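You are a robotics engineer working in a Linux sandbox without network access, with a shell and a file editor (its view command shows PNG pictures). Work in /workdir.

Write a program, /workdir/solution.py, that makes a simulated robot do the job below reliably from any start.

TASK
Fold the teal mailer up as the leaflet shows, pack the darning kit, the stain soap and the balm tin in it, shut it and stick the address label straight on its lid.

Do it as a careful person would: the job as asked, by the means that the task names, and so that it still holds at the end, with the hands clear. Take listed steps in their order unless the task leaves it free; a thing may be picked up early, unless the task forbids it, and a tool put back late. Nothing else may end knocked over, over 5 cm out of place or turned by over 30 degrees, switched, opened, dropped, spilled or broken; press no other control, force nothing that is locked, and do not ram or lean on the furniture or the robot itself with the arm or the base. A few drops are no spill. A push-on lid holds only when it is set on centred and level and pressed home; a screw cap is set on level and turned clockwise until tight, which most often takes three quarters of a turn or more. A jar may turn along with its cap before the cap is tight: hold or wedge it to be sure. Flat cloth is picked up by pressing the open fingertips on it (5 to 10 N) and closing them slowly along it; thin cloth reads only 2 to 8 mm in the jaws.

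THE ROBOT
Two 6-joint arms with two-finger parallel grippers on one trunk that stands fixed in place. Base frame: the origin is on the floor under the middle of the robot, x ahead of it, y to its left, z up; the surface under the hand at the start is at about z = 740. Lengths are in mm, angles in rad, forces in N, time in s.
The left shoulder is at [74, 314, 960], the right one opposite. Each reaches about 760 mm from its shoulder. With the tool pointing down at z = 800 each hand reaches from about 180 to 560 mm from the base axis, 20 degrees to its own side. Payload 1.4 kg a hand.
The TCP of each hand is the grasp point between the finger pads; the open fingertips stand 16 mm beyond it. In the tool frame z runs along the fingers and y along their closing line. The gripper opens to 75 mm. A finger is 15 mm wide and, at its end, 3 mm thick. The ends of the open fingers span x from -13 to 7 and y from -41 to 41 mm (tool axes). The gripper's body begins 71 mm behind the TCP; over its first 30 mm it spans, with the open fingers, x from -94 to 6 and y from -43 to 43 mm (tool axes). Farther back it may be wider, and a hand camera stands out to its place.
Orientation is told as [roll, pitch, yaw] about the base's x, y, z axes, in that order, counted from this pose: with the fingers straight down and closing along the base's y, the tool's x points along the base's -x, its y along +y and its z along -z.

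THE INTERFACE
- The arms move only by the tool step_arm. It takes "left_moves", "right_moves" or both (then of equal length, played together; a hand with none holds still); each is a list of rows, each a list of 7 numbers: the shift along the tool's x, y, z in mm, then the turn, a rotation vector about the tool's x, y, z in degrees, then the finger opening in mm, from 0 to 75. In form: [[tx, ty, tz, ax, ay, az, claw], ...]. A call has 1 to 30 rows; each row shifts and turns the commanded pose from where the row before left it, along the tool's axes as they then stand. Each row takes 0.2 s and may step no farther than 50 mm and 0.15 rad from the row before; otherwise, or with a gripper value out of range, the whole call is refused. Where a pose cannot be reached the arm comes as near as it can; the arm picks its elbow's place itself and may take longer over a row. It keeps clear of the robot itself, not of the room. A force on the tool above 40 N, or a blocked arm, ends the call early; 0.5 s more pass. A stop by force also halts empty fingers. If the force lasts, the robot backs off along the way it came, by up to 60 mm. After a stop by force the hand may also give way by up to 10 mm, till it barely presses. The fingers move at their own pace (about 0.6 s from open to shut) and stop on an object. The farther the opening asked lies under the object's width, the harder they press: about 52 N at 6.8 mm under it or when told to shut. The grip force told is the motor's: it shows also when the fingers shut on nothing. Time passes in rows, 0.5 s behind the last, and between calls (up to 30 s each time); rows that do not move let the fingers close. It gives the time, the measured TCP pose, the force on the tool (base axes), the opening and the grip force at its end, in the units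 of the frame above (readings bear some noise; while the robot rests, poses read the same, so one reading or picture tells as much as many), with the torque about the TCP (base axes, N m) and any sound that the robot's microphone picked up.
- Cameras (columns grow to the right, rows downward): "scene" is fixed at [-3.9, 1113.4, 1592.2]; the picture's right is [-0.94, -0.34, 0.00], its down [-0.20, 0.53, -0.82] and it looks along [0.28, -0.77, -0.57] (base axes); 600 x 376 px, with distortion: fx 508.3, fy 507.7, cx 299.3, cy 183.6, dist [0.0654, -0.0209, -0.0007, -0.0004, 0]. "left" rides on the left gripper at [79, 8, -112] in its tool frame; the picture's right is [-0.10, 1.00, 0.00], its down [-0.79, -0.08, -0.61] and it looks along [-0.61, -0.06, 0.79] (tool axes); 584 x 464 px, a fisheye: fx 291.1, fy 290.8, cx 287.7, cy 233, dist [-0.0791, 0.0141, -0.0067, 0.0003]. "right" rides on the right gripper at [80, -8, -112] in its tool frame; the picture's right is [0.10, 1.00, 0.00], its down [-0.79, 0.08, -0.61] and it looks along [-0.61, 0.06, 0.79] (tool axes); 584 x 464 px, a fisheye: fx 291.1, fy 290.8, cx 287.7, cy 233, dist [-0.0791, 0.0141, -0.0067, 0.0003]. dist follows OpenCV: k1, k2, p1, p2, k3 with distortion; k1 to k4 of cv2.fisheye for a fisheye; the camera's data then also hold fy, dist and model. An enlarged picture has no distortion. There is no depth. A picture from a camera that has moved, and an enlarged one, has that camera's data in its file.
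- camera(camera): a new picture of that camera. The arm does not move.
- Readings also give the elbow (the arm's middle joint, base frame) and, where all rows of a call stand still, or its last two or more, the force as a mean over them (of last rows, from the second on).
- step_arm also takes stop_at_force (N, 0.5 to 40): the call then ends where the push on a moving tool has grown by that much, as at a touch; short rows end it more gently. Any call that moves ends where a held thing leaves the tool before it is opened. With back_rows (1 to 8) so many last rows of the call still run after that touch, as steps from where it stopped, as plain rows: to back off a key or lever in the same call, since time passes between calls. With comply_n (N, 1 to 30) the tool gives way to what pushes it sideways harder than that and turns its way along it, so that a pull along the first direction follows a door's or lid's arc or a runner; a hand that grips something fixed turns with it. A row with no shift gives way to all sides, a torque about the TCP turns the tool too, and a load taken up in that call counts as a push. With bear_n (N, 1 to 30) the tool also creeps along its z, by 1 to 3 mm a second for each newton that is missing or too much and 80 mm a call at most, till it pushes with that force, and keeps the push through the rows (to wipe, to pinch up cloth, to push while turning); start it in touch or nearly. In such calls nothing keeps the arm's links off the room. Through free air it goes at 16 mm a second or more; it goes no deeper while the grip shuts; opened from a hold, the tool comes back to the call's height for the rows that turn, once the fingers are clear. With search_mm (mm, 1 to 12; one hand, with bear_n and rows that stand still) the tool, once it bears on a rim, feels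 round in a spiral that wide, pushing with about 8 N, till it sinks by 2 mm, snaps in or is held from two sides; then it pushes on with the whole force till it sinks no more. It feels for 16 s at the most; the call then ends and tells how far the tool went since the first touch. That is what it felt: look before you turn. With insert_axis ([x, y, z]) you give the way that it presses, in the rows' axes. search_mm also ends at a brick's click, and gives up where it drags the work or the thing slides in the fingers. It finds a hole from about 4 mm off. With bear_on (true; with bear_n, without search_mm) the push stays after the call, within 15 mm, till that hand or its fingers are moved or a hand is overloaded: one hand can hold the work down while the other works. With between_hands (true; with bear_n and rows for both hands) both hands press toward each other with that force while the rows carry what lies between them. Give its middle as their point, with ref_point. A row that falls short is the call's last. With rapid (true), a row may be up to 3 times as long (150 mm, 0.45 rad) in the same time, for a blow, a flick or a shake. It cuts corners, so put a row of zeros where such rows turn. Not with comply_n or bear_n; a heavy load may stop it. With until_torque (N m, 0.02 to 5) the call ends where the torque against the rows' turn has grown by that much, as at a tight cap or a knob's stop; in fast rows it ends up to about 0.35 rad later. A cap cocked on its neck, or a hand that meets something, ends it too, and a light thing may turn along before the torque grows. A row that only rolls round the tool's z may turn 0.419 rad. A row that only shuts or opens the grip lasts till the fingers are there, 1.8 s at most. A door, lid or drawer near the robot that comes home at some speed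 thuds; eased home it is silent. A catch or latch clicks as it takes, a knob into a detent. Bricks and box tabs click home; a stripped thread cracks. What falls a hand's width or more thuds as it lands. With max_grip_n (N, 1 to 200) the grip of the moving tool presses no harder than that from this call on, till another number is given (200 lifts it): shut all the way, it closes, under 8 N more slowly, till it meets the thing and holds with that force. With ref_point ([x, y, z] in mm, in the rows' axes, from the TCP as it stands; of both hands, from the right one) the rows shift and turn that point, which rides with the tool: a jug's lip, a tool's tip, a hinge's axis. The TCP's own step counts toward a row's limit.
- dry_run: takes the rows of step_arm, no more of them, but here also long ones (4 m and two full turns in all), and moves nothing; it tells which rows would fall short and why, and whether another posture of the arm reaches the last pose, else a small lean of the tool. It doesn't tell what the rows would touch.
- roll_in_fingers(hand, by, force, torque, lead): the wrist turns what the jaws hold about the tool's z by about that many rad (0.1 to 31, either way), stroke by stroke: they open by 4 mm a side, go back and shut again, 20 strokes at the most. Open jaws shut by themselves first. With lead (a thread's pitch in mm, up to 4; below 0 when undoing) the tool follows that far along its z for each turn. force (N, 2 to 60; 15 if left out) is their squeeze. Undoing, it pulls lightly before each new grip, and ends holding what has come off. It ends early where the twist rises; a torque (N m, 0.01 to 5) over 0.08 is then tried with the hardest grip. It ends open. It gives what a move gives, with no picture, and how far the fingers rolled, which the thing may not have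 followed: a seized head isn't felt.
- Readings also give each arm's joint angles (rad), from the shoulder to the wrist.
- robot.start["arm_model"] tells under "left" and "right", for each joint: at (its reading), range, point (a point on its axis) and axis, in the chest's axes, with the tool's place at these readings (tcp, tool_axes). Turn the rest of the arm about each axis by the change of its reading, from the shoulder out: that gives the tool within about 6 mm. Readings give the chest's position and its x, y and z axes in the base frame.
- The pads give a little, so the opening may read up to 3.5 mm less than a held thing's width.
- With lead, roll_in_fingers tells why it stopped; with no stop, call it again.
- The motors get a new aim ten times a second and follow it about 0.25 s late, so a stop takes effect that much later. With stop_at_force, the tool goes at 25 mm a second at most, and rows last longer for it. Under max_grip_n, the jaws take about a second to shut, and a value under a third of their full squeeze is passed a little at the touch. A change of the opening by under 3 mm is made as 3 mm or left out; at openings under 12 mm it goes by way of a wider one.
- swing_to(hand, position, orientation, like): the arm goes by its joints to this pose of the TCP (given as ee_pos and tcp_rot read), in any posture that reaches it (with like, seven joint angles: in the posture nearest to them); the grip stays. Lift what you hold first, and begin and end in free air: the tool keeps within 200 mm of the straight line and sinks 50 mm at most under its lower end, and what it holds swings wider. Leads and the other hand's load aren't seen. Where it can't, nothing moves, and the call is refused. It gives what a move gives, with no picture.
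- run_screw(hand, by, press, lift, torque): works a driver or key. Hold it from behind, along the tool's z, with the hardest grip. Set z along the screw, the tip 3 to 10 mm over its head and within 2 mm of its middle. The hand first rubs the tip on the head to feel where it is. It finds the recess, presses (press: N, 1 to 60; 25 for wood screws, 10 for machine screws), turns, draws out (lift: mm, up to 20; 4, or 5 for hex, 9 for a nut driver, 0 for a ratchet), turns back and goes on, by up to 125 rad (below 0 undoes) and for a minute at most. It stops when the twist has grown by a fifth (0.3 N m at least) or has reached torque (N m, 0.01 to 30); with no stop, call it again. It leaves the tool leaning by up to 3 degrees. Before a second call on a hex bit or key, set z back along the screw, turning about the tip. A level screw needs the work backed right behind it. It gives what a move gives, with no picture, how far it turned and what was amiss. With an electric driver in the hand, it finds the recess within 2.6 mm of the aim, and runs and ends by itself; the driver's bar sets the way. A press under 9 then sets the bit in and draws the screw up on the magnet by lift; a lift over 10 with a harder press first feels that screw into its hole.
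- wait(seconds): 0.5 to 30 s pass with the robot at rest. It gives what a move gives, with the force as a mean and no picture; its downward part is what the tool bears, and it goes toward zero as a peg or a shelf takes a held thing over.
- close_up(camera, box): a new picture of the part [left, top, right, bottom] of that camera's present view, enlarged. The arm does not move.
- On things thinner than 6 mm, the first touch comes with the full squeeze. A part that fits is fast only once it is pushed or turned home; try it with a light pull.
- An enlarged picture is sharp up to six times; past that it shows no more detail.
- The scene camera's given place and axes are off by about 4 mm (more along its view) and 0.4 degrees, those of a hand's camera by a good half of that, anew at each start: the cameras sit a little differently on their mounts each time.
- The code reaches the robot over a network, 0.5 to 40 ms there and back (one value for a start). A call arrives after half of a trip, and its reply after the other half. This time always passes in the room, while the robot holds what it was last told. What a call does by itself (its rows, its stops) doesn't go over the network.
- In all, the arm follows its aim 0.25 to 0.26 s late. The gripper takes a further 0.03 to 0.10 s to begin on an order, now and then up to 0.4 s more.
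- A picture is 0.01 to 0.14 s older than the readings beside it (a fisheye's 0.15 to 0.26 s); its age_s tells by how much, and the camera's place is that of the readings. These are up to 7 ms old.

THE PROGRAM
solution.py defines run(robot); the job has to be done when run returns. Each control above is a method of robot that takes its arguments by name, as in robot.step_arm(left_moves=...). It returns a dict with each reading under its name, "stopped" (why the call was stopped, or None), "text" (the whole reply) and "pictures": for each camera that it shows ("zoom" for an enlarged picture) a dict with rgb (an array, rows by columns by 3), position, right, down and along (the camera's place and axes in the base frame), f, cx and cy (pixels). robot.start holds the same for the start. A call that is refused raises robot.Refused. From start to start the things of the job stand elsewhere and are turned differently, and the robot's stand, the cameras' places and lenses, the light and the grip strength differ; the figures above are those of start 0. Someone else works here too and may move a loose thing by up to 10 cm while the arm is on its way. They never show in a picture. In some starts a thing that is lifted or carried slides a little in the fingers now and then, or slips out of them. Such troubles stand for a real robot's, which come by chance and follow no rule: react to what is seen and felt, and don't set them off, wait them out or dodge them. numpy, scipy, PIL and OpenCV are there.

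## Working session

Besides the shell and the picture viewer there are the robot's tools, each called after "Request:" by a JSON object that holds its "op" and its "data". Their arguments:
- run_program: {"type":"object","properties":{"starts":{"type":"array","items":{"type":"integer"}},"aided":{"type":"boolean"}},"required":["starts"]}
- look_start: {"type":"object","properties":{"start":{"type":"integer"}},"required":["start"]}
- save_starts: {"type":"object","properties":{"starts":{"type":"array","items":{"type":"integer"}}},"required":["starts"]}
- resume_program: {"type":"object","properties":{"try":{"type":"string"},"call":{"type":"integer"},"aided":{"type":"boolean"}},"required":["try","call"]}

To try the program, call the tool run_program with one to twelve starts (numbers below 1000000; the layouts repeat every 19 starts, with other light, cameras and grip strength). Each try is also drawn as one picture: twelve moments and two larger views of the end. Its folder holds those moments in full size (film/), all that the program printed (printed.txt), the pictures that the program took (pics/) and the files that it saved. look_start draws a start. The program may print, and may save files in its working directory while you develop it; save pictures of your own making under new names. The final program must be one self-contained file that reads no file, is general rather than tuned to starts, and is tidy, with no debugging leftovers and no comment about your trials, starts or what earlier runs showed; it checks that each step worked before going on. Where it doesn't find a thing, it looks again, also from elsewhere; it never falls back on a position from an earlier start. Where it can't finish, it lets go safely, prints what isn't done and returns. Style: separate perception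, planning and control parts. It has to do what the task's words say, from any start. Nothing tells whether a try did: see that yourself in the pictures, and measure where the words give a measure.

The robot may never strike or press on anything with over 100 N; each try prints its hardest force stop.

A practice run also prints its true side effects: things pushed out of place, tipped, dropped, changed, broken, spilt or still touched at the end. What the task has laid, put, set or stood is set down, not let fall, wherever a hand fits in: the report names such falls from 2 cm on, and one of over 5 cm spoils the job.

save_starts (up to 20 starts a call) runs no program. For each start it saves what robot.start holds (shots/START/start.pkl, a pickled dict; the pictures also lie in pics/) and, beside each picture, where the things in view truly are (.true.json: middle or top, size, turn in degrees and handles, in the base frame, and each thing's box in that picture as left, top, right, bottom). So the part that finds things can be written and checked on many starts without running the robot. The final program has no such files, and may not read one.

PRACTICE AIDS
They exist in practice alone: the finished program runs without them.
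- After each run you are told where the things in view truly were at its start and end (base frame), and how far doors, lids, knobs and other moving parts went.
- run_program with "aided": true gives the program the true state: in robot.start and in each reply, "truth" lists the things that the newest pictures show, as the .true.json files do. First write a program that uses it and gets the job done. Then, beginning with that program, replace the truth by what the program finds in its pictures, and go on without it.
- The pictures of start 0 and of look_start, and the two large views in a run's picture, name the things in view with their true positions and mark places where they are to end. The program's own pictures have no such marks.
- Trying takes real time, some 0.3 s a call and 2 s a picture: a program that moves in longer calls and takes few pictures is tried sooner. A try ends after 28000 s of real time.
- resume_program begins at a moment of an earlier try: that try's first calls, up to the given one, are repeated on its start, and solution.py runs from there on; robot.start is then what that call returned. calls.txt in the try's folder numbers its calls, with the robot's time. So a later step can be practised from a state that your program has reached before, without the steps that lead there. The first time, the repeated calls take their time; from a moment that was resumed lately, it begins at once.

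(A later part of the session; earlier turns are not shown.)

```bash
cd /workdir && cat exp/x1.py exp/st.py exp/gen.py
```

```text
import sys,pickle,numpy as np
sys.path.insert(0,'/workdir/src')
from arms import *
np.set_printoptions(precision=1,suppress=True,linewidth=200)
SHORT={'front wall':'F','back wall':'B','lid':'L','left outer wall':'lo','left wall top':'lt','left inner wall':'li','right outer wall':'ro','right wall top':'rt','right inner wall':'ri','left front ear':'lfe','right front ear':'rfe','left back ear':'lbe','right back ear':'rbe','left lid wing':'lw','right lid wing':'rw'}
def tstr(tr):
    s=''
    for t in tr or []:
        if t['name']=='teal mailer': s+='%s %g t%g '%(t['centre'],t['yaw']+90,t['tilt'])
    return s+' '.join(sorted('%s=%g'%(SHORT.get(t['name'][12:],t['name'][12:]),t['now']) for t in tr or [] if 'now' in t and abs(t['now'])>0.25))
class X(Mover):
    def __init__(s,robot,n=9):
        st=dict(pickle.load(open(f'/workdir/shots/{n}/start.pkl','rb')))
        super().__init__(robot,st); s.truth=None; s.n=n
        C=pickle.load(open('/workdir/exp/calib.pkl','rb'))
        for h in HANDS: s[h].calibration=C[n][h]; s[h].aim=s[h].pose
        s.take(robot.start); s.log=[]
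        k=s.key()
        if robot.start['time_s']>0:
            want=np.array(os.path.basename(k).split('_'),float)
            near=[f for f in os.listdir('/tmp/states') if (np.abs(np.array(f.split('_'),float)-want)<=(.25,1,1)).all()]
            k=max(('/tmp/states/'+f for f in near),key=os.path.getmtime)
            for h,v in pickle.load(open(k,'rb')).items(): s[h].command,s[h].command_q,s[h].opening,s[h].push,s[h].aim=v
    def key(s):
        r=s.reply; return '/tmp/states/%.1f_%.0f_%.0f'%(r['time_s'],sum(r['left_ee_pos']),sum(r['right_ee_pos']))
    def play(s,*a,**k):
        ok=super().play(*a,**k)
        for h,r in a[0].items(): s.log.append(dict(h=h,rows=[q for q,_ in r],rest=a[1],ok=ok,q=s[h].q,F=s.reply[h+'_wrist_force'],m=s.reply[h+'_moment']))
        pickle.dump(s.log,open('moves.pkl','wb'))
        if FAKE:
            import clear,inspect
            seen={}
            for i in range(0,len(next(iter(a[0].values())))):
                for o in clear.report(s,getattr(s,'goal',None),getattr(s,'folds',None),lim=6,q={h:s[h].joints_for(r[i][1].T,r[i][0])[0] for h,r in a[0].items()}):
                    k,d=o.rsplit(' ',1); seen[k]=min(seen.get(k,99),float(d))
            if seen: builtins.print([(f.function,f.lineno) for f in inspect.stack() if f.function[1]=='_' or f.function[:5]=='sweep'][:1],seen)
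            return ok
        os.makedirs('/tmp/states',exist_ok=True)
        pickle.dump({h:(s[h].command,s[h].command_q,s[h].opening,s[h].push,s[h].aim) for h in HANDS},open(s.key(),'wb')); return ok
    def take(s,r):
        super().take(r); s.truth=r.get('truth',s.truth)
    def clear(s,tag,M,**folds):
        if FAKE:
            import clear; builtins.print(tag,clear.report(s,M,{k.replace('_',' '):v for k,v in folds.items()}))
    def fold(s,**f): s.folds=None if not f else {**(getattr(s,'folds',None) or {}),**{k.replace('_',' '):v for k,v in f.items()}}
    def M(s):
        t=[t for t in s.truth if t['name']=='teal mailer'][0]
        return pose((*t['centre'][:2],740),rot(EZ,t['yaw']+90))
    def pic(s,cam='scene',box=None):
        r=s.robot.close_up(camera=cam,box=[int(b) for b in box]) if box is not None else s.robot.camera(camera=cam)
        s.truth=r.get('truth',s.truth); return list(r['pictures'].values())[0]
    def say(s,tag,h=None,M=np.eye(4)):
        x=''
        if h: x='tip %s err %s F %s w%.1f'%(apply(inv(M)@s[h].pose,(0,0,TIP)),M[:3,:3].T@(s[h].pose[:3,3]-s[h].aim[:3,3]),M[:3,:3].T@s[h].force,s[h].width)
        print(tag,x,'|',tstr(s.truth))
def tip(M,p,R,point=(0,0,TIP)):
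    return M@pose(p,R)@pose(-np.array(point,float))
import builtins
_f=open('log.txt','w')
def print(*a): builtins.print(*a,file=_f,flush=True)
import arms; arms.print=print
import os; FAKE=os.getcwd()=='/tmp/fake'
if FAKE: X.M=lambda s: s.goal
def ang(x,n):
    r=[t['now'] for t in x.truth if 'now' in t and SHORT.get(t['name'][12:],t['name'][12:])==n]
    return r[0] if r else np.nan
def sind(a): return np.sin(np.radians(a))
def cosd(a): return np.cos(np.radians(a))

def drag(x,G):
    if FAKE: x.goal=pose((436,37,740),rot(EZ,-14))
    M=x.M()
    RR=tool_axes((0.3,.2,-1),(-1,0,0)); RL=tool_axes((0.3,-.2,-1),(-1,0,0))
    def both(M,z,X=84,Y=170,**k): x.move(right=Way(tip(M,(X,-Y,z),RR),0),left=Way(tip(M,(X,Y,z),RL),0),**k)
    both(M,90);both(M,15,rest=1);both(M,-3,rest=1,speed=40);both(M,-3,70,163,speed=40)
    both(G,-3,62,162,speed=60,turn=15,rest=2); x.say('drag','left',G)
    both(G,50,90,170); x.goal=G
def side(h): return 1 if h=='left' else -1
def mir(h,R,p=None):
    S=np.diag([1.,side(h),1]); return S@R@S
def at(M,h,p,R,point=(0,0,TIP)):
    s=vec(1,side(h),1); return M@pose(s*p,mir(h,R))@pose(-s*point)
def scoop(x,h,E,say=lambda t:None,depth=22,t0=12,inside=32,end_yaw=0):
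    """E: frame at the edge, y outward (mirrored for the right hand)"""
    R0=tool_axes((0,0,-1),(-1,0,0)); P=(-6,37.5,16)
    def w(Y,z,t,tw=0,yaw=10): return at(E,h,(6,Y,z),rot(EZ,-yaw)@rot(EX,-t)@rot(EY,-tw)@R0,P)
    x.go(h,Way(w(18,35,t0),75),rest=1); x.go(h,w(13,8,t0)); x.go(h,w(13,-5,t0),speed=50)
    x.go(h,w(-depth,-3,t0),speed=50); say('in')
    x.go(h,w(-depth,19,t0),speed=50); say('lift')
    x.go(h,w(-depth,19,t0,32),speed=50); say('twist')
    x.go(h,w(-depth,19,56,32),speed=50); say('tilt')
    x.go(h,w(-inside,12,58,10,end_yaw),speed=50); say('slide')
def cz(x,n):
    r=[t['centre'][2]-741.5 for t in x.truth if SHORT.get(t['name'][12:],t['name'][12:])==n]
    return r[0] if r else np.nan
from x1 import *
def mark(x,name): print('== %s t=%.1f'%(name,x.reply['time_s']),tstr(x.truth))
def look(x,P=(0,0,40),r=260):
    """scene close-up round a point of the mailer"""
    from camera import View
    st=pickle.load(open('/workdir/shots/%d/start.pkl'%x.n,'rb')); v=View(st['pictures']['scene'])
    c=apply(x.M(),P); u=v.project(c); s=r*v.f[0]/np.linalg.norm(c-v.pose[:3,3])
    x.pic('scene',[max(u[0]-s,0),max(u[1]-s*.8,0),min(u[0]+s,v.width),min(u[1]+s*.8,v.height)])
def slot(M,phi,opening=35,h=0):
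    L=M@hinge((64,0,1.5),EY,-phi)
    b=np.interp(phi,[0,30,90,130],[-12,-12,28,33]); e=np.interp(phi,[0,70,100,130],[32,10,0,-15])
    R=rot(EZ,-b)@rot(EX,e-90)@tool_axes((0,0,-1),(-1,0,0))@rot(EZ,-max(phi-100,0)*.9)
    return Way(L@pose((np.interp(phi,[10,60],[197,194]),np.interp(phi,[10,20],[115,76]),-1.5-np.interp(phi,[10,20],[32,14])*np.tan(np.radians(max(e,0)))+h),R)@pose((0,-opening/2,-16)),opening)
def press(x,h,M,p,R,force=16):
    x.go(h,[Way(tip(M,(*p,45),R),0)]); x.go(h,[tip(M,(*p,12),R),tip(M,(*p,2),R),Way(push=(0,0,-force))],speed=70,rest=1)
def unpress(x,h,d=(0,0,50)):
    x.go(h,[Way(push=(0,0,0)),shifted(x[h].aim,d)])
def scoop2(x,M,say,depth=16,t0=12,lift=19,rdepth=14):
    """left wing, right hand blocks the right wing"""
    E=M@pose((197,150,0)); R0=tool_axes((0,0,-1),(-1,0,0)); P=(-6,37.5,16)
    def w(Y,z,t,tw=0,yaw=10): return at(E,'left',(6,Y,z),rot(EZ,-yaw)@rot(EX,-t)@rot(EY,-tw)@R0,P)
    def b(Y,z): return tip(M,(203,-150-Y,z),rot(EX,5)@rot(EY,-22)@R0,(7,3,16))
    x.move(left=Way(w(18,35,t0),75),right=Way(b(18,35),0),rest=1); x.move(left=w(13,8,t0),right=b(13,8))
    x.move(left=w(13,-5,t0),right=b(13,-5),speed=50)
    x.move(left=w(-depth,-3,t0),right=b(-rdepth,-3),speed=50); say('in')
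    x.go('left',w(-depth,lift,t0),speed=50); say('lift')
    x.go('left',w(-depth,lift,t0,32),speed=50); say('twist')
    x.go('left',w(-depth,lift,56,32),speed=50); say('tilt')
    x.go('left',w(-32,lift-7,58,10,-12),speed=50); say('slide')
    x.go('right',[b(13,5),b(13,40)])

def s_wing(x,G=pose((350,10,740),rot(EZ,12))):
    drag(x,G); x.pic('scene',[290,170,400,260]); M=x.M()
    scoop2(x,M,lambda t:None); mark(x,'scooped')
def s_press(x):
    x.pic('scene',[200,150,400,330]); M=x.M()
    press(x,'right',M,(-12,-60),tool_axes((.8,.4,-1),(0,-1,0)),18); mark(x,'wing')

def lidgrip(M,B,phi,opening=0,out=0,b=33):
    L=M@hinge((64,0,1.5),EY,-B)@hinge((132.5,0,1.5),EY,B-phi)
    return Way(L@pose((194,76,0),rot(EZ,-b)@rot(EX,-90)@tool_axes((0,0,-1),(-1,0,0)))@pose((0,0,-16-out)),opening)
G0=pose((420,10,740),rot(EZ,27))
def s_back(x,G=pose((435,15,740),rot(EZ,-8))):
    M=x.M()
    x.go('left',[slot(M,p) for p in (10,20,35,50,65,80,95)]+[lidgrip(M,95,102,30),lidgrip(M,102,110,0)],rest=3); x.say('grip','left',M); x.clear('grip',M,back=102,lid=8)
    unpress(x,'right',(-20,-60,25)); x.go('right',shifted(x['right'].aim,(0,-130,40)))
    x.goal=G; x.go('left',[lidgrip(G,112,120),lidgrip(G,126,135),lidgrip(G,141,150),Way(push=(0,0,-3))],speed=60,turn=20,rest=2); x.say('over','left',G)
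    x.clear('over',G,back=140,lid=9); look(x,(0,0,60)); x.take(x.robot.wait(seconds=30)); x.say('held','left',G)
    x.go('left',[Way(push=(0,0,0)),lidgrip(G,120,125),lidgrip(G,100,102)],rest=2); x.say('up','left',G); mark(x,'back done')
from clear import lean
def fgrip(M,F,r=32,e=0,opening=None,out=0,b=30,Y=-60):
    W=M@hinge((-64,0,1.5),EY,F)
    return Way(W@pose((-64-r,Y,1.5),rot(EY,e)@tool_axes((cosd(b),sind(b),0),(0,-1,0)))@pose((0,0,-16-out)),opening)
def s_front(x,G=pose((400,10,740),rot(EZ,33))):
    x.goal=G; Mt=G@hinge((64,0,0),EY,32)
    x.go('left',[lidgrip(G,98,100),lidgrip(G,78,78)]+[lidgrip(G@hinge((64,0,0),EY,t),72,72) for t in (12,22,32)],rest=2,speed=80,turn=20); x.say('tipped','left',G)
    x.go('right',[fgrip(Mt,0,32,18,75,70),fgrip(Mt,0,32,18)],rest=1); x.say('round','right',G); look(x,(0,0,60))
    x.go('right',fgrip(Mt,0,32,18,0),rest=2); x.say('pinch','right',G)
    x.go('left',[lidgrip(Mt,72,72,50),lidgrip(Mt,72,72,50,out=90)],rest=1); mark(x,'handed')
def s_front2(x,G=pose((400,10,740),rot(EZ,33))):
    x.go('right',[fgrip(G@hinge((64,0,0),EY,t),F) for t,F in ((20,40),(8,65),(0,85))]+[Way(push=(0,0,-4))],rest=2,turn=25); x.say('down','right',G)
    look(x,(0,0,60)); M=x.M(); RP=lean(10,-12,90); x.fold(back=75,front=85)
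    x.go('left',[Way(tip(M,(120,260,170),RP),0),tip(M,(10,230,170),RP),tip(M,(10,90,80),RP)])
    press(x,'left',M,(22,70),RP,18); x.say('press','left',M); mark(x,'front 85'); x.fold()
    def w(F,r=50): return Way(fgrip(M,F,r,85-F).T@pose((0,side*15,0)),30)
    side=np.sign(fgrip(M,90).T[:3,1]@M[:3,0])
    x.go('right',[Way(push=(0,0,0)),w(85,32),w(90),w(110),w(130),w(145)],speed=70,rest=2); x.say('front','right',M)
    x.go('right',Way(push=M[:3,:3]@vec(3,0,-4)),rest=2); x.say('front','right',M); look(x,(0,0,60))
    x.take(x.robot.wait(seconds=30)); x.say('held','right',M)
    x.go('right',[Way(push=(0,0,0))]+[w(a) for a in (120,100,82)]+[w(82,100)],speed=100,rest=2); mark(x,'front done'); look(x,(0,0,60))

from gen import wallgrip,ear,flap,roll,mirror
def s_hold(x,G=pose((395,0,740),rot(EZ,-5))):
    M=x.M(); F=85 if FAKE else ang(x,'F')
    x.go('left',[Way(push=(0,0,0)),tip(M,(10,90,80),lean(10,-12,90)),tip(M,(0,300,170),lean(10,-12,90))])
    g=inv(M@hinge((-64,0,1.5),EY,F))@x['right'].aim; x.goal=G
    x.go('right',[Way(G@hinge((-64,0,1.5),EY,91)@g,push=(0,0,-2)),Way(push=(0,0,-12))],speed=60,turn=20,rest=2); x.say('hold','right',G)
    look(x,(0,80,40),200); mark(x,'held')
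def s_ears(x,h='left',end=150):
    M=x.M(); x.fold(back=70,front=90)
    for s,R,name in ((-1,lean(10,-35,150),'front'),(1,lean(5,-50,90),'back')):
        def e(a,**k): return M@mirror(h,ear(s,a,R,**k))
        x.go(h,[Way(e(-30,rho=110,z=70),0),e(-38,rho=75,z=25),e(-45,rho=52)],rest=1); x.say(name,h,M); x.fold()
        for A in ((-10,20,50),(75,100),(125,end)):
            x.go(h,[e(a) for a in A],speed=70,rest=2); x.say('%s %d'%(name,A[-1]),h,M)
        look(x,(0,80,40),200); x.take(x.robot.wait(seconds=15)); x.say('held',h,M)
        x.go(h,[e(120),e(90),e(65),e(65,rho=60,off=40,z=60),e(60,rho=60,off=130,z=120)],speed=100,rest=2); mark(x,name+' ear')
    look(x,(0,80,40),200)
def s_scoop(x,h='left',X0=-10):
    M=x.M(); E=M@pose((X0-6,side(h)*243,0))
    scoop(x,h,E,lambda t:x.say(t,h,M)); mark(x,'flap scooped')
def s_roll(x,h='left',X0=-10):
    M=x.M()
    def r(o,i,t,w,rr=40,tw=10): return Way(M@mirror(h,roll(o,i,t,w,X0,rr,tw)),w)
    for P in ([r(20,0,55,75),r(45,0,40,60)],[r(70,0,28,50),r(90,0,15,40)],[r(92,30,20,40),r(92,60,22,40)],[r(92,90,20,30,45)],[r(92,120,10,0,45)],[r(92,150,-3,0,45)],[r(90,185,-8,0,45)]):
        x.go(h,P,speed=70,rest=2); x.say('roll',h,M); print('   ',x.reply['text'].split('sound')[-1][:80] if 'sound' in x.reply['text'] else '')
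        look(x,(0,80,60),160)
    mark(x,'rolled')
def other(h): return 'left' if h=='right' else 'right'
def s_present(x,h='left',X0=-10,tilt=9,pivot=159):
    M=x.M(); o=other(h); A=x[o].aim; s=side(h)
    def u(Y,z): return Way(M@mirror(h,tip(np.eye(4),(X0,Y,z),rot(EZ,15)@rot(EX,-55)@rot(EY,-10)@tool_axes((0,0,-1),(-1,0,0)),(0,37.5,16))),75)
    x.go(h,[u(290,50),u(265,14)])
    x.go(o,[Way(push=(0,0,0)),M@hinge((0,-s*pivot,0),EX,s*tilt)@inv(M)@A],rest=2,turn=15); x.say('rolled',o,M); look(x,(0,120,40),200); print('height',cz(x,h[0]+'i'))
    x.go(h,u(200,12),rest=1,speed=80); x.say('under',h,M)
    x.go(o,[A,Way(push=(0,0,-14))],rest=1,turn=15); x.say('back',o,M); mark(x,'presented')

from gen import backear,frontpush,bothears,NAT
RPRESS=lean(18,-27,190)
def s_over(x,G=pose((415,45,740),rot(EZ,4))):
    M=x.M(); F=85 if FAKE else ang(x,'F')
    x.go('left',[Way(push=(0,0,0)),tip(M,(10,90,80),lean(10,-12,90)),tip(M,(0,260,170),lean(10,-12,120))])
    g=inv(M@hinge((-64,0,1.5),EY,F))@x['right'].aim; x.goal=G
    x.go('right',[Way(G@hinge((-64,0,1.5),EY,88)@g,push=(0,0,-2))],speed=60,turn=20,rest=2); x.say('hold','right',G)
    look(x,(0,0,40),200); M=x.M(); x.fold(back=70,front=88)
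    x.go('left',[tip(M,(0,140,130),RPRESS),tip(M,(10,50,70),RPRESS)]); press(x,'left',M,(18,38),RPRESS,26); x.say('press','left',M); x.fold(); M=x.M()
    def w(F,**k): return Way(M@frontpush(F,28,-48,15,**k),24)
    x.go('right',[Way(opening=24,push=(0,0,0)),w(88,r=40),w(100),w(120),w(140),w(152)],speed=70,rest=2); x.say('front','right',M)
    x.take(x.robot.wait(seconds=15)); x.say('held','right',M)
    x.go('right',[w(a) for a in (120,100,80)]+[w(76,r=110)],speed=100,rest=2); look(x,(0,0,40),200); mark(x,'front done')
def s_ears2(x,h='right',end=165,F=78):
    M=x.M()
    for name in ('front','back'):
        if name=='front':
            def e(a,**k): return M@mirror(h,ear(-1,a,lean(10,-40,160),**k))
            A0=[e(-45,rho=90,z=90),e(-45,rho=75,z=30),e(-45,rho=54)]
        else:
            def e(a,**k): return M@mirror(h,backear(a,52,28,0,15,**k))
            A0=[e(30,rho=120,z=60),e(-18,rho=100,z=25),e(-32,rho=52)]
        x.fold(back=68,front=F)
        x.go(h,[Way(A0[0],0)]+A0[1:],rest=1); x.say(name,h,M); x.fold()
        for A in ((-10,20,50,75,100),(125,145,end)):
            x.go(h,[e(a) for a in A],speed=70,rest=2); x.say('%s %d'%(name,A[-1]),h,M)
        look(x,(0,0,40),200); x.take(x.robot.wait(seconds=15)); x.say('held',h,M)
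        x.go(h,[e(135),e(110),e(85),e(70,off=15),e(70,rho=60,off=70,z=70)],speed=100,rest=2); mark(x,name+' ear')
    look(x,(0,0,40),200)
def sweep(x,h,name,M,end=170,hold=15):
    if name=='front':
        def e(a,**k): return M@mirror(h,ear(-1,a,lean(10,-40,160),**k))
        A0=[e(-45,rho=90,z=90),e(-45,rho=75,z=30),e(-45,rho=54)]
    else:
        def e(a,**k): return M@mirror(h,backear(a,52,28,0,15,**k))
        A0=[e(30,rho=120,z=60),e(-18,rho=100,z=25),e(-32,rho=52)]
    x.go(h,[Way(A0[0],0)]+A0[1:],rest=1); x.fold()
    x.go(h,[e(a) for a in (-10,20,50,75,100,125,145,end)],speed=70,rest=2); x.say(name+' ear',h,M)
    x.take(x.robot.wait(seconds=hold))
    x.go(h,[e(135),e(110),e(85),e(70,off=15),e(70,rho=60,off=70,z=70)],speed=100,rest=2); look(x,(0,0,40),200); mark(x,name+' ear')
def s_both(x,grip=12):
    M=x.M(); h='left'; x.fold(back=70,front=90)
    x.go(h,[Way(M@bothears(28,110,-25,125),60),M@bothears(28,60,-10,108),M@bothears(28,7,2,106)],rest=1); x.say('straddle',h,M); x.fold()
    x.go(h,Way(M@bothears(28,7,2,101),0),rest=6,max_grip_n=grip); x.say('pinch',h,M); print('grip',x.reply['left_grasp_force'])
    x.go(h,Way(push=(0,0,-15)),rest=2); x.say('down',h,M); look(x,(0,60,40),160); mark(x,'both')
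    A=x['right'].aim; x.go('right',[Way(push=(0,0,0)),Way(opening=40),A@pose((0,0,-70)),M@pose((-30,-150,0))@inv(M)@A@pose((0,0,-70))],rest=2); x.say('free',h,M); mark(x,'let go')
def s_pull(x,h='right'):
    M=x.M(); x.fold(back=70,front=90); sweep(x,h,'back',M); M=x.M(); B=70 if FAKE else ang(x,'B')
    def g(B,out=0,Y=102): return M@hinge((64,0,1.5),EY,90-B)@mirror(h,bothears(42,22,28,Y))@pose((0,0,-out))
    x.go(h,[Way(g(B,70,115),60),g(B,0,106)],rest=1); x.go(h,Way(g(B),0),rest=2); x.say('ear pinched',h,M)
    x.go(h,[g(80),g(92)],rest=2,speed=50); x.say('pull',h,M)
    for f in (8,16):
        x.go(h,Way(push=M[:3,:3]@vec(-.45,0,-.9)*f),rest=2); x.say('pull %d'%f,h,M)
    x.go(other(h),Way(),rest=4,max_grip_n=200); x.say('squeeze',other(h),M); look(x,(0,0,40),200)
    x.go(h,[Way(push=(0,0,0)),Way(opening=50),g(90,80,115)],rest=2); mark(x,'pulled')
from clear import *
def sind(a): return np.sin(np.radians(a))
def cosd(a): return np.cos(np.radians(a))
def mirror(h,T):
    S=np.diag([1.,SIDE[h],1,1]); return S@T@S
def wallgrip(F=90,b=30,Y=-60,r=36):
    return hinge((-64,0,1.5),EY,F)@pose((-64-r,Y,1.5),tool_axes((cosd(b),sind(b),0),(0,-1,0)))@pose((0,0,-16))
def ear(s,a,R,rho=42,z=14,off=7):
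    """s=-1 front, +1 back (left side)"""
    return tipat(np.eye(4),(s*(64-rho*sind(a)+off*cosd(a)),100+rho*cosd(a)+off*sind(a),z),R)
def flap(o,i,r=45,off=2):
    """point on the outer face of the inner wall: outer wall at o, top creases together at i"""
    T=panel_pose('left inner',{'left outer':o,'left top':i/2,'left inner':i/2})
    return apply(T,(0,178+r,-off))
def roll(o,i,t,w,X=0,r=40,tw=0,yaw=0):
    p=flap(o,i,r)+(X,0,0)
    return tipat(np.eye(4),p,rot(EZ,-yaw)@rot(EX,-t)@rot(EY,-tw)@tool_axes((0,0,-1),(-1,0,0)),(0,w/2,16))
NAT=tool_axes((0,0,-1),(-1,0,0))
def backear(a,l0=50,l1=30,yaw=0,pitch=0,rho=42,z=14,off=7):
    l=np.interp(a,[60,120],[l0,l1])
    return ear(1,a,rot(EZ,yaw+.6*max(a-90,0))@rot(EX,-l)@rot(EY,-pitch)@NAT,rho,z,off)
def frontpush(F,b=30,Y=-50,pitch=5,r=50,w=24):
    p=apply(hinge((-64,0,1.5),EY,F),(-64-r,Y,0))
    R=rot(EY,-pitch)@tool_axes((0,sind(b),-cosd(b)),(0,-1,0))
    return tipat(np.eye(4),p,R,(0,-np.sign(R[0,1])*w/2,16))
def bothears(pitch=26,z=3,X=0,Y=101):
    return tipat(np.eye(4),(X,Y,z),rot(EY,-pitch)@NAT)
```

```bash
cd /workdir && cat exp/sc.py exp/sh.py exp/clear.py; cat fake.py last.sh; python3 fake.py
```

```text
from st import *
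from clear import tipat
def hold(G,B,force=0):
    """left hand on the lid, pushing along the back wall"""
    return Way(lidgrip(G,B,B).T,push=G[:3,:3]@vec(-cosd(B),0,-sind(B))*force)
def c_front(x,G=pose((400,10,740),rot(EZ,33))):
    x.goal=G; Mt=G@hinge((64,0,0),EY,32)
    x.go('left',[lidgrip(G,98,100),lidgrip(G,78,78)]+[lidgrip(G@hinge((64,0,0),EY,t),72,72) for t in (12,22,32)],rest=2,speed=80,turn=20); x.say('tipped','left',G)
    x.go('right',[fgrip(Mt,0,32,18,75,70),fgrip(Mt,0,32,18)],rest=1)
    x.go('right',fgrip(Mt,0,32,18,0),rest=2); x.say('pinch','right',G)
    S=((20,40),(8,65),(0,85))
    x.move(right=[fgrip(G@hinge((64,0,0),EY,t),F) for t,F in S]+[Way(push=(0,0,-5))],left=[hold(G@hinge((64,0,0),EY,t),72) for t,F in S]+[hold(G,72,16)],rest=2,turn=25)
    x.say('down','right',G); x.say('down','left',G); look(x,(0,0,60)); mark(x,'front 85')
def c_over(x,G=pose((400,10,740),rot(EZ,33)),hold_s=15):
    x.goal=G; M=x.M(); x.fold(back=72,front=88)
    def w(F,f,r=50,w=24): return Way(M@frontpush(F,30,-55,5,r,w),w,M[:3,:3]@(vec(sind(F),0,cosd(F))*f+vec(0,0,-3)*(f>0)))
    for P in ([w(88,5,38,12),w(95,7,46,14)],[w(110,8)],[w(125,8)],[w(142,9)]):
        x.go('right',P,speed=70,rest=2); x.say('front','right',M)
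    look(x,(0,0,60)); x.take(x.robot.wait(seconds=hold_s)); x.say('held','left',M)
    x.go('right',[w(125,4),w(100,2),w(80,0),w(72,0,110)],speed=100,rest=2); x.fold(); mark(x,'front done')
def held(x):
    """pose of the left hand on the back wall's plane"""
    if FAKE: return inv(hinge((64,0,1.5),EY,-72))@lidgrip(np.eye(4),72,72).T
    return inv(x.M()@hinge((64,0,1.5),EY,-ang(x,'B')))@x['left'].pose
def hold2(G,g,B,force=0): return Way(G@hinge((64,0,1.5),EY,-B)@g,push=G[:3,:3]@vec(-cosd(B),0,-sind(B))*force)
def c_place(x,G=pose((405,68,740),rot(EZ,-3))):
    M=x.M(); x.go('right',Way(pose((330,-170,900),lean(10,10,200)),0)); x.go('left',Way(push=(0,0,0)),rest=2); look(x,(0,0,60)); M=x.M(); x.g=g=held(x)
    print('grip',g[:3,3]+16*g[:3,2],g[:3,2],g[:3,1])
    x.goal=G; x.go('left',[hold2(M,g,80),hold2(G,g,86),hold2(G,g,88,18)],speed=70,turn=20,rest=2); x.say('placed','left',G); look(x,(0,0,60)); mark(x,'placed')
def sweep2(x,h,name,M,end=165,hold=10):
    if name=='front':
        def e(a,**k): return M@mirror(h,ear(-1,a,lean(10,-30,160),**k))
        A0=[e(-45,rho=80,z=110),e(-45,rho=70,z=35),e(-45,rho=54)]
    else:
        def e(a,z=28,**k): return M@mirror(h,backear(a,40,25,0,15,z=z,**k))
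        A0=[e(40,rho=110,z=100),e(5,rho=100,z=50),e(-16,rho=85),e(-22,rho=50)]
    x.go(h,[Way(A0[0],0)]+A0[1:],rest=1); x.say('at',h,M); x.fold()
    x.go(h,[e(a) for a in (-10,20,50,75,100,125,145,end)],speed=70,rest=2); x.say(name+' ear',h,M)
    x.take(x.robot.wait(seconds=hold))
    x.go(h,[e(135),e(110),e(85),e(70,off=15),e(70,rho=60,off=60,z=80)],speed=100,rest=2); look(x,(0,0,40),200); mark(x,name+' ear')
def c_ears(x,h='right'):
    for n in ('front','back'):
        x.fold(back=88,front=72); sweep2(x,h,n,x.M())
def rollway(M,h,o,i,t,w,X=-10,r=42,fw=10,yaw=0,f=0):
    R=rot(EY,-fw)@rot(EX,-t)@rot(EZ,-yaw)@NAT
    T=tipat(np.eye(4),flap(o,i,r)+(X,0,0),R,(7*sind(yaw)*np.interp(i,[90,130],[0,1]),w/2,16))
    a=o+i
    return Way(M@mirror(h,T),w,M[:3,:3]@vec(0,-side(h)*sind(a),cosd(a))*f)
def c_present(x,h='right',tilt=9,pivot=200,z=25):
    M=x.M(); o=other(h); A=x[o].aim; s=side(h); push=x[o].push
    def u(Y,z): return Way(M@mirror(h,tip(np.eye(4),(-10,Y,z),rot(EZ,15)@rot(EX,-52)@rot(EY,-10)@NAT,(0,37.5,16))),75)
    x.go(h,[u(270,100),u(258,z)])
    x.go(o,[Way(push=(0,0,0)),M@hinge((0,-s*pivot,0),EX,s*tilt)@inv(M)@A],rest=2,turn=15); x.say('rolled',o,M); look(x,(0,s*120,40),200); print('height',cz(x,h[0]+'i'))
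    x.go(h,u(198,z),rest=1,speed=80); x.say('under',h,M)
    x.go(o,[A,Way(push=push)],rest=1,turn=15); x.say('back',o,M); mark(x,'presented')
def c_roll(x,h='right'):
    M=x.M()
    def r(*a,**k): return rollway(M,h,*a,**k)
    x.fold(back=90,front=76,**{h+' front ear':88,h+' back ear':88,other(h)+' front ear':88,other(h)+' back ear':90})
    for P in ([r(25,0,52,75,-12,25,fw=14,f=2)],[r(38,0,46,75,-16,25,fw=20,f=2)],[r(52,0,40,75,-22,30,fw=24,f=2)],[r(70,0,28,75,-25,35,fw=24,f=2)],[r(90,0,20,75,-25,fw=24,f=2)],[r(90,30,22,75,-25,fw=24,f=4),r(90,55,22,75,-28,45,24,10,f=5)],[r(90,68,15,75,-30,47,16,50,f=5),r(90,70,10,75,-32,47,8,88,f=5)],[r(90,85,8,75,-32,47,28,92,f=5)]):
        x.go(h,P,speed=70,rest=2); x.say('roll',h,M)
    look(x,(0,side(h)*80,60),160); mark(x,'straddled')
def c_lock(x,h='right'):
    M=x.M()
    def r(*a,**k): return rollway(M,h,*a,**k)
    for P in ([r(90,92,8,35,-32,46,32,95,f=5)],[r(90,120,8,35,-32,44,32,100,f=6)],[r(90,150,0,35,-32,42,30,100,f=6)],[r(90,175,-6,35,-32,40,29,100,f=7)],[r(90,182,-6,35,-32,40,29,100,f=14)]):
        x.go(h,P,speed=70,rest=2); x.say('lock',h,M); print('   ',[l for l in x.reply['text'].split('\n') if 'sound' in l or 'click' in l])
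    look(x,(0,side(h)*80,60),160); mark(x,'locked')
def a_hold(x,G=pose((400,10,740),rot(EZ,-6))):
    M=x.M(); F=80 if FAKE else ang(x,'F')
    x.go('right',[Way(M@wallgrip(F,r=90,Y=-75),40),M@wallgrip(F,r=30,Y=-66)],rest=1); x.go('right',Way(opening=0),rest=2); x.say('pinch','right',M)
    A=x['left'].aim; x.go('left',[Way(push=(0,0,0)),Way(opening=50),A@pose((0,0,-100))])
    x.goal=G; x.go('left',Way(tip(G,(0,280,170),lean(10,-30,150)),0))
    x.go('right',[Way(G@wallgrip(90,r=30,Y=-66),push=(0,0,-2)),Way(push=(0,0,-14))],speed=60,turn=20,rest=2); x.say('hold','right',G); look(x,(0,0,40),200); mark(x,'held')
def wg(h,*a,**k): return mirror(other(h),wallgrip(*a,**k))
def a_release(x,h):
    A=x[h].aim; x.go(h,[Way(push=(0,0,0)),Way(opening=40),A@pose((0,0,-80)),shifted(A@pose((0,0,-80)),(20,side(h)*110,20))])
def a_wall(x,h,G):
    look(x,(0,0,40),200); M=x.M(); F=78
    x.go(h,[Way(M@wg(h,F,r=110,Y=-100),40),M@wg(h,F,r=80,Y=-85),M@wg(h,F,r=30,Y=-66)],rest=1); x.go(h,Way(opening=0),rest=2); x.say('pinch',h,M)
    x.goal=G; x.go(h,[Way(G@wg(h,90,r=30,Y=-66),push=(0,0,-2)),Way(push=(0,0,-14))],speed=60,turn=20,rest=2); x.say('hold',h,G); look(x,(0,0,40),200); mark(x,'held')
def eargrip(h,B,X0=24,z=24,pitch=33,out=0,Y=100): return hinge((64,0,1.5),EY,90-B)@mirror(h,bothears(pitch,z,X0,Y))@pose((0,0,-out))
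def a_ear(x,h):
    M=x.M(); B=72 if FAKE else ang(x,'B'); B=72 if np.isnan(B) else B; x.fold(back=B,front=88)
    x.go(h,[Way(M@eargrip(h,B,out=80,Y=125),50),M@eargrip(h,B,out=45,Y=108),M@eargrip(h,B,Y=105)],rest=1); x.fold(); x.go(h,Way(M@eargrip(h,B),0),rest=2); x.say('ear pinch',h,M)
    x.go(h,[M@eargrip(h,91),Way(push=(0,0,-14))],speed=50,turn=20,rest=2); x.say('upright',h,M); look(x,(0,0,40),200); mark(x,'ear held')
def r_raise(x,h,fw=24):
    M=x.M()
    def r(*a,**k): return rollway(M,h,*a,**k)
    x.go(h,[r(22,0,55,75,-12,27,fw=10,f=2),r(36,0,55,75,-14,25,fw=12,f=3),r(55,0,44,75,-22,30,fw=fw,f=2),r(72,0,32,75,-25,35,fw=fw,f=2),r(92,0,24,75,-25,35,fw=fw,f=2)],speed=70,rest=2); x.say('raised',h,M)
    x.go(h,[r(70,0,35,75,-25,40,fw=fw),r(45,0,48,75,-25,45,fw=fw),r(36,0,50,75,-25,110,fw=10)],speed=110,rest=1); mark(x,'raised')
def tipway(M,h,o,i,t,w,X=-25,r=42,fw=10,yaw=-70,f=0,off=5):
    R=rot(EY,-fw)@rot(EX,-t)@rot(EZ,-yaw)@NAT; a=o+i
    return Way(M@mirror(h,tipat(np.eye(4),flap(o,i,r,off)+(X,0,0),R,(0,-w/2,16))),w,M[:3,:3]@vec(0,-side(h)*sind(a),cosd(a))*f)
def sounds(x): return [l for l in x.reply['text'].split('\n') if 'sound' in l or 'click' in l]
def r_roll(x,h):
    look(x,(0,side(h)*80,60),200); M=x.M()
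    def r(*a,**k): return tipway(M,h,*a,**k)
    for P in ([r(34,0,42,0,-10,95),r(36,0,42,0,-10,40)],[r(55,0,36,0,-10,38,f=2),r(75,0,25,0,-15,38,f=2),r(92,0,15,0,-20,40,f=2)],[r(90,30,12,0,-25,44,f=4),r(90,58,10,0,-30,46,5,f=4,off=3)],[r(90,62,10,75,-32,47,5,-74,f=4,off=3)],[r(90,80,8,75,-32,47,30,-74,f=4,off=2)],[r(90,88,8,36,-32,46,32,-74,f=4,off=2)],[r(90,125,5,36,-32,44,30,-74,f=4,off=2)]):
        x.go(h,P,speed=70,rest=2); x.say('roll',h,M)
    look(x,(0,side(h)*80,60),160); mark(x,'trapped')
def r_pinch(x,h):
    M=x.M()
    def r(*a,**k): return tipway(M,h,*a,off=2,**k)
    for P in ([r(90,128,0,68,-30,44,25,-72,f=4),r(90,132,-8,68,-26,44,22,-40,f=4),r(90,138,-8,60,-22,44,22,0,f=4)],[r(90,155,-3,36,-20,44,22,0,f=2)],[r(90,180,0,12,-20,44,22,0)],[Way(opening=0)]):
        x.go(h,P,speed=70,rest=2); x.say('pinch',h,M); print('   ',sounds(x))
    x.go(h,Way(push=(0,0,-15)),rest=2); x.say('down',h,M); print('   ',sounds(x))
    look(x,(0,side(h)*80,60),160); mark(x,'pinched')
def p_roll(x,h,X=-10,fw=20):
    look(x,(0,side(h)*80,60),200); M=x.M()
    def r(o,i,t,w,rr=46,f=0,off=3): return tipway(M,h,o,i,t,w,X,rr,fw,0,f,off)
    for P in ([r(34,0,42,0,95),r(36,0,42,0,42)],[r(55,0,36,0,42,2),r(75,0,25,0,44,2),r(92,0,15,0,46,2)],[r(90,30,12,0,48,4),r(90,65,8,0,48,4)],[r(90,75,0,70,48,4,2)],[r(90,100,-3,66,48,4,1)],[r(90,130,-3,50,48,3,0)],[r(90,155,-2,30,48,2,0)],[r(90,180,0,12,48,0,0)],[Way(opening=0)]):
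        x.go(h,P,speed=70,rest=2); x.say('roll',h,M); print('   ',sounds(x)) if sounds(x) else 0
    look(x,(0,side(h)*80,60),160); mark(x,'pinched')
    x.take(x.robot.wait(seconds=5)); x.say('wait',h,M)
    x.go(h,Way(push=(0,0,-15)),rest=2); x.say('down',h,M); print('   ',sounds(x))
    x.go(h,[Way(push=(0,0,0)),Way(opening=40)],rest=3); look(x,(0,side(h)*80,60),160); mark(x,'open')
from sc import *
def bgrip(h,B,r=55,Y=86,b=32,out=0,up=0):
    return hinge((64,0,1.5),EY,-B)@mirror(h,pose((64+r+up,Y,1.5),tool_axes((-sind(b),-cosd(b),0),(1,0,0))))@pose((0,0,-16-out))
def finger(h,o,i,t,w,X=-25,r=46,fw=25,yaw=0,off=3):
    R=rot(EX,-t)@rot(EZ,-yaw)@rot(EY,-fw)@NAT
    return mirror(h,tipat(np.eye(4),flap(o,i,r,off)+(X,0,0),R,(0,-w/2,16)))
def fway(M,h,o,i,t,w,f=0,**k):
    a=o+i; return Way(M@finger(h,o,i,t,w,**k),w,M[:3,:3]@vec(0,-side(h)*sind(a),cosd(a))*f)
GH=pose((398,60,740),rot(EZ,10))
def known(x,n,d):
    a=np.nan if FAKE else ang(x,n); return d if np.isnan(a) else a
def h_place(x,G=GH):
    M=x.M(); F=known(x,'F',76); x.fold(back=72,front=F)
    x.go('right',[Way(M@wallgrip(F,r=90,Y=-75),40),M@wallgrip(F,r=30,Y=-66)],rest=1); x.go('right',Way(opening=0),rest=2); x.say('pinch','right',M)
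    A=x['left'].aim; x.go('left',[Way(push=(0,0,0)),Way(opening=50),A@pose((0,0,-100))])
    x.goal=G; x.fold(back=72,front=88); x.go('left',Way(tip(G,(70,205,135),tool_axes((0.25,-1,-.9),(-1,0,0))),50))
    x.go('right',[Way(G@wallgrip(88,r=30,Y=-66),push=(0,0,-2)),Way(push=(0,0,-8))],speed=60,turn=20,rest=2); x.say('hold','right',G); look(x,(0,0,40),200); mark(x,'placed')
def h_grip(x):
    M=x.M(); B=known(x,'B',72)
    x.go('left',[Way(M@bgrip('left',B+2,out=90),50),M@bgrip('left',B)],rest=1); x.go('left',Way(opening=0),rest=2); x.say('pinch','left',M)
    x.go('left',[M@bgrip('left',88),Way(push=(0,0,-15))],speed=60,turn=20,rest=2); x.say('upright','left',M); x.fold(back=88); look(x,(0,0,40),200); mark(x,'back held')
def h_over(x,hold_s=12):
    M=x.M()
    def w(F,f,r=50,w=24): return Way(M@frontpush(F,28,-50,15,r,w),w,M[:3,:3]@(vec(sind(F),0,cosd(F))*f+vec(0,0,-3)*(f>0)))
    x.go('right',Way(opening=24,push=(0,0,0))); x.fold()
    x.go('right',[w(88,5,38,14),w(95,7,46,14),w(110,8),w(125,8),w(142,9)],speed=70,rest=2); x.say('front','right',M)
    x.take(x.robot.wait(seconds=hold_s)); x.say('held','left',M)
    x.go('right',[w(125,4),w(100,2),w(80,0),w(72,0,110)],speed=100,rest=2); look(x,(0,0,40),200); mark(x,'front done')
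def h_ears(x,h):
    for n in ('front','back'):
        x.fold(back=90,front=78); sweep(x,h,n,x.M(),165,8)
def h_free(x,h):
    A=x[h].aim; x.go(h,[Way(push=(0,0,0)),Way(opening=40),A@pose((0,0,-80))])
def h_front(x,h,G,F=80):
    look(x,(0,0,40),200); M=x.M(); F=known(x,'F',F); x.fold(front=F)
    x.go(h,[Way(M@wg(h,F,r=100,Y=-90),40),M@wg(h,F,r=80,Y=-80),M@wg(h,F,r=30,Y=-66)],rest=1); x.go(h,Way(opening=0),rest=2); x.say('pinch',h,M)
    x.goal=G; x.fold(); x.go(h,[Way(G@wg(h,90,r=30,Y=-66),push=(0,0,-2)),Way(push=(0,0,-14))],speed=60,turn=20,rest=2); x.say('hold',h,G); look(x,(0,0,40),200); mark(x,'held')
def h_back(x):
    M=x.M(); A=x['left'].aim; x.fold(back=72,front=85,right_front_ear=88,right_back_ear=88)
    x.go('left',[Way(push=(0,0,0)),Way(opening=40),A@pose((0,0,-70)),Way(tip(M,(0,205,135),tool_axes((0.25,-1,-.9),(-1,0,0))),50)]); look(x,(0,0,40),200)
    h_grip(x)
def h_roll(x,h,yaw=0,X=-20):
    look(x,(0,side(h)*80,60),200); M=x.M()
    def r(o,i,t,w,f=0,**k): return fway(M,h,o,i,t,w,f,**{'X':X,**k})
    for P in ([r(34,0,42,0,r=95,fw=15),r(36,0,42,0,r=42,fw=15)],[r(55,0,36,0,2,r=42,fw=20),r(75,0,25,0,2,r=44),r(92,0,15,0,2)],[r(90,30,12,0,4,r=48),r(90,65,8,0,4,r=48)],[r(90,75,0,70,4,r=48,off=2,yaw=yaw)],[r(90,100,-3,66,4,r=48,off=1,yaw=yaw)],[r(90,130,-3,50,3,r=48,off=0,yaw=yaw)],[r(90,155,-2,30,2,r=48,off=0)],[r(90,180,0,12,r=48,off=0)],[Way(opening=0)]):
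        x.go(h,P,speed=70,rest=2); x.say('roll',h,M); print('   ',sounds(x)) if sounds(x) else 0
    look(x,(0,side(h)*80,60),160); mark(x,'pinched')
    x.go(h,Way(push=(0,0,-15)),rest=2); x.say('down',h,M); print('   ',sounds(x))
    x.go(h,[Way(push=(0,0,0)),Way(opening=40)],rest=3); look(x,(0,side(h)*80,60),160); mark(x,'open')
def d_roll(x,h,psi=42,X=-30):
    look(x,(0,side(h)*80,60),200); M=x.M()
    def r(o,i,t,w,f=0,**k): return fway(M,h,o,i,t,w,f,**{'X':X,'yaw':-psi,**k})
    for P in ([r(34,0,42,0,r=95,fw=15,yaw=0,X=-20),r(36,0,42,0,r=42,fw=15,yaw=0,X=-20),r(55,0,36,0,2,r=42,fw=20,yaw=0,X=-24),r(75,0,25,0,2,r=44,yaw=-20),r(92,0,15,0,2),r(90,30,12,0,4,r=46),r(90,62,8,0,4,r=44,off=5)],
              [r(90,72,3,75,4,r=40,off=4)],[r(90,100,2,75,4,r=40),r(90,115,2,72,4,r=40)],[r(90,122,2,51,3,r=40)],[r(90,150,0,42,3,r=42)],[r(90,165,0,27,2,r=44,yaw=-20,X=X+4,off=2)],[r(90,180,0,12,r=44,off=0,yaw=0,X=X+6)],[Way(opening=0)]):
        x.go(h,P,speed=70,rest=2); x.say('roll',h,M); print('   ',sounds(x)) if sounds(x) else 0
    look(x,(0,side(h)*80,60),160); mark(x,'pinched')
    x.go(h,Way(push=(0,0,-15)),rest=2); x.say('down',h,M); print('   ',sounds(x))
    x.go(h,[Way(push=(0,0,0)),Way(opening=40)],rest=3); look(x,(0,side(h)*80,60),160); mark(x,'open')
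from mailer import *
import cv2
def hand_balls(w):
    B=[]
    for s in (1,-1):
        for z,x0,t in ((-15,-30,9),(-28,-46,13),(-42,-66,17),(-58,-90,22)):
            for x in np.linspace(7-t/2,x0+t/2,max(2,int((7-x0)/t)+1)): B.append((x,s*(w/2+t/2)*(1 if w<40 else (w/2+t*.35)/(w/2+t/2)),z,t/2))
    B+=[(x,y,-86,16) for x in (-80,-56,-32,-9) for y in (-28,0,28)]
    B+=[(-44,0,z,31) for z in (-115,-140,-166)]+[(-44,0,-100,33)]
    B+=[(79,0,-112,19),(25,0,-100,6),(50,0,-106,6)]
    return np.array(B,float)
HS=1
def balls(arm,q=None,w=None):
    q=arm.joints_for(arm.aim,arm.q)[0] if q is None else q
    T,P,A=arm.chain.frames(q); H=hand_balls(arm.opening if w is None else w); Tt=arm.true_at(q); D=Tt@inv(T)
    W=apply(T,(-44,0,-166)); a=A[4]*np.sign(A[4]@np.cross(A[3],P[3]-W))*HS
    L=[(*(W+a*s),31) for s in (38,68)]+[(*(W+(P[3]-W)*s),34) for s in (.5,1)]+[(*(P[3]+(P[2]-P[3])*s),36) for s in np.linspace(0,1,8)]+[(*(P[2]+(P[1]-P[2])*s),40) for s in np.linspace(0,.8,5)]
    L=np.array(L)
    return np.r_[np.c_[apply(Tt,H[:,:3]),H[:,3]],np.c_[apply(D,L[:,:3]),L[:,3]]]
def part(i):
    n=len(hand_balls(0)); return 'finger' if i<n-19 else 'body' if i<n-7 else 'motor' if i<n-3 else 'cam' if i<n else 'wrist' if i<n+5 else 'arm'
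def between(a,b):
    d=np.linalg.norm(a[:,None,:3]-b[None,:,:3],axis=2)-a[:,None,3]-b[None,:,3]; i,j=np.unravel_index(d.argmin(),d.shape); return d[i,j],part(i)+'-'+part(j)
def to_box(b,T,half):
    p=np.abs(apply(inv(T),b[:,:3]))-half; d=np.linalg.norm(np.maximum(p,0),axis=1)+np.minimum(p.max(1),0)-b[:,3]; return d.min(),part(d.argmin())
def _planes(n):
    O=cv2.convexHull(PANELS[n][3][:,:2].astype(np.float32))[:,0].astype(float); D=np.roll(O,-1,0)-O
    N=np.c_[D[:,1],-D[:,0]]; N/=np.linalg.norm(N,axis=1)[:,None]; c=(N*O).sum(1)
    if (N@O.mean(0)-c).max()>0: N,c=-N,-c
    return N,c
PLANES={n:_planes(n) for n in PANELS}
def to_panel(b,M,folds,name,T=None):
    p=apply(inv(M@panel_pose(name,folds) if T is None else T),b[:,:3]); N,c=PLANES[name]
    e=np.maximum((p[:,:2]@N.T-c).max(1),0)
    d=np.hypot(e,p[:,2]-1.5)-1.5-b[:,3]; return d.min(),part(d.argmin())
def report(x,M=None,folds=None,lim=12,q=None):
    B={h:balls(x[h],None if q is None else q.get(h)) for h in SIDE}; o=[]
    d,p=between(B['left'],B['right'])
    if d<25: o.append('arms %s %.0f'%(p,d))
    for h,b in B.items():
        d,p=to_box(b[:-5],pose((50,0,889)),vec(100,420,30))
        if d<lim: o.append('%s %s beam %.0f'%(h,p,d))
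        for t in x.truth or []:
            if t['name']=='label feeder':
                d,p=to_box(b,pose(t['centre'],rot(EZ,t['yaw'])),vec(60,60,40))
                if d<lim: o.append('%s %s feeder %.0f'%(h,p,d))
        d=b[:,2]-b[:,3]-740
        if d.min()<3: o.append('%s %s table %.0f'%(h,part(d.argmin()),d.min()))
        for n in PANELS if folds is not None else ():
            d,p=to_panel(b,M,folds,n)
            if d<(lim if p!='finger' else 2): o.append('%s %s/%s %.0f'%(h,p,n,d))
    return o

class Ideal:
    def __init__(s,ch): s.chain=ch; s.opening=0
    def true_at(s,q): return s.chain.fk(q)
def quality(ch,T,w=0):
    """joint margin (rad), beam clearance, table clearance"""
    q=ch.solve(T)
    if q is None: return -9,0,0
    b=balls(Ideal(ch),q,w); return ch.margin(q),to_box(b[:-5],pose((50,0,889)),vec(100,420,30))[0],(b[:,2]-b[:,3]-740).min()

from functools import lru_cache
_hb=hand_balls
hand_balls=lru_cache(None)(lambda w:_hb(w))
_CH={}
def chain(h):
    if not _CH:
        from off import CH; _CH.update(CH)
    return _CH[h]
@lru_cache(None)
def _panels(f): return {n:panel_pose(n,dict(f)) for n in PANELS}
def score(M,folds,hands,touch=(),why=False,boxes=()):
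    """hands: {h:(T,opening)}; smallest of all clearances (mm), joint margin counted 60 mm/rad"""
    B={}; o=[]
    for h,(T,w) in hands.items():
        q=chain(h).solve(T)
        if q is None: return (-200,h+' far') if why else -200
        m=np.minimum(q-chain(h).range[:,0],chain(h).range[:,1]-q)
        o.append((60*m.min(),'%s j%d'%(h,m.argmin()+1))); b=B[h]=balls(Ideal(chain(h)),q,w)
        o.append((60*(q[2]-.45),h+' stretched'))
        o.append((to_box(b[:-5],pose((50,0,889)),vec(100,420,30))[0]-10,h+' beam'))
        nf=len(hand_balls(w))-19; bb=b.copy(); bb[:nf,3]-=8
        o.append(((bb[:,2]-bb[:,3]-740).min()+4,h+' table'))
        for T,half in boxes: o.append((to_box(b,T,half)[0],h+' box'))
        for n,P in _panels(tuple(sorted(folds.items()))).items() if folds is not None else ():
            d,p=to_panel(b[nf:] if (h,n) in touch or n in touch or n=='base' else bb,M,folds,n,M@P); o.append((d,'%s/%s'%(h,n)))
    if len(B)==2: d,p=between(B['left'],B['right']); o.append((d-20,'arms '+p))
    return min(o) if why else min(o)[0]
def design(f,lo,hi,n=600,seed=0,x0=None):
    """f(x) -> list of score() arguments"""
    r=np.random.default_rng(seed); lo,hi=np.array(lo,float),np.array(hi,float)
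    def val(x,floor=-1e9):
        S=[]
        for a in f(x):
            S.append(score(*a))
            if S[-1]<floor: return S[-1]
        return min(S)+.02*np.mean(S)
    best=(-1e9,None) if x0 is None else (val(np.array(x0,float)),np.array(x0,float))
    for i in range(n):
        x=r.uniform(lo,hi) if i<n/3 and (x0 is None or i%2) else np.clip(best[1]+r.normal(size=len(lo))*(hi-lo)*.2*(1-i/n)*(r.random(len(lo))<.6),lo,hi)
        v=val(x,best[0]-2)
        if v>best[0]: best=v,x
    print(np.round(best[1],2).tolist(),[(round(d),t) for d,t in (score(*a,why=True) if len(a)==4 else score(*a[:4],True,*a[5:]) for a in f(best[1]))])
    return best[1]
def lean(ax,ay,cam):
    """fingers lean ax towards +X and ay towards +Y (degrees); camera at heading cam"""
    return tool_axes((np.tan(np.radians(ax)),np.tan(np.radians(ay)),-1),(np.cos(np.radians(cam)),np.sin(np.radians(cam)),0))
def tipat(M,p,R,point=(0,0,16)): return M@pose(p,R)@pose(-np.array(point,float))
"""offline kinematic check of solution.py (no physics)"""
import sys,pickle,json,runpy,os,numpy as np
sys.path.insert(0,'/workdir/src')
from geom import *
class Fake:
    def __init__(s,n):
        s.start=pickle.load(open(f'/workdir/shots/{n}/start.pkl','rb')); st=s.start
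        st['truth']=json.load(open(f'/workdir/shots/{n}/pics/000_scene.true.json'))['things']
        s.ch={h:Chain(st['arm_model'][h],np.array(st['chest position'])) for h in('left','right')}
        s.r=dict(st); s.T={h:pose(st[h+'_ee_pos'],from_rpy(st[h+'_tcp_rot'])) for h in s.ch}; s.q={h:np.array(st[h+'_joint angles'])[Chain.USED] for h in s.ch}; s.n=0; s.t=0
    def step_arm(s,left_moves=None,right_moves=None,**k):
        s.n+=1; s.t+=.5+.2*len(left_moves or right_moves)
        for h,rows in(('left',left_moves),('right',right_moves)):
            for r in rows or []:
                assert np.linalg.norm(r[:3])<=50 and np.linalg.norm(r[3:6])<=8.59,r
                s.T[h]=s.T[h]@pose(r[:3],exp_rot(np.radians(r[3:6]))); s.q[h]=s.ch[h].ik(s.T[h],s.q[h])[0]; s.r[h+'_gripper_width']=r[6]
            s.r[h+'_ee_pos']=s.T[h][:3,3]; s.r[h+'_tcp_rot']=to_rpy(s.T[h][:3,:3]); s.r[h+'_joint angles']=np.insert(s.q[h],2,0)
        s.r['time_s']=s.t
        return dict(s.r)
    def wait(s,**k): return dict(s.r)
    def camera(s,camera,**k): s.n+=1; return {'pictures':{camera:s.start['pictures'][camera]}}
    close_up=camera
os.makedirs('/tmp/fake',exist_ok=True); os.chdir('/tmp/fake')
f=Fake(int(sys.argv[1]) if len(sys.argv)>1 else 9)
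try: runpy.run_path('/workdir/solution.py')['run'](f); print('ok',f.n,'calls',round(f.t),'s')
except Exception as e:
    import traceback; tb=[t for t in traceback.extract_tb(e.__traceback__) if 'arms.py' not in t.filename][1:]
    print('FAIL',repr(e),[(os.path.basename(t.filename),t.lineno) for t in tb])
#!/bin/bash
# last.sh [cols width] : log (with call numbers at == marks) and tiled pictures of the newest run
cd /workdir; d=$(ls -dt runs/*/ | head -1); echo $d
python3 - $d <<'P'
import sys,re
d=sys.argv[1]; C={}
for l in open(d+'calls.txt'):
    w=l.split()
    try: C[float(w[1])]=w[0]
    except Exception: pass
for l in open(d+'log.txt'):
    m=re.search(r' t=([\d.]+)',l)
    if m and l.startswith('=='): l=l.replace(m.group(0),m.group(0)+' call '+str(C.get(float(m.group(1)))))
    print(l.rstrip()[:230])
P
rm -f v/b.png; python3 tile.py v/b.png ${1:-3} ${2:-500} $(ls $d/pics/*.png | grep -v /000_)
[] {'left finger/lid': -3.0, 'left finger/tuck': -1.0, 'left finger/left wing': -3.0, 'right finger/front': -1.0}
ok 11 calls 20 s
```

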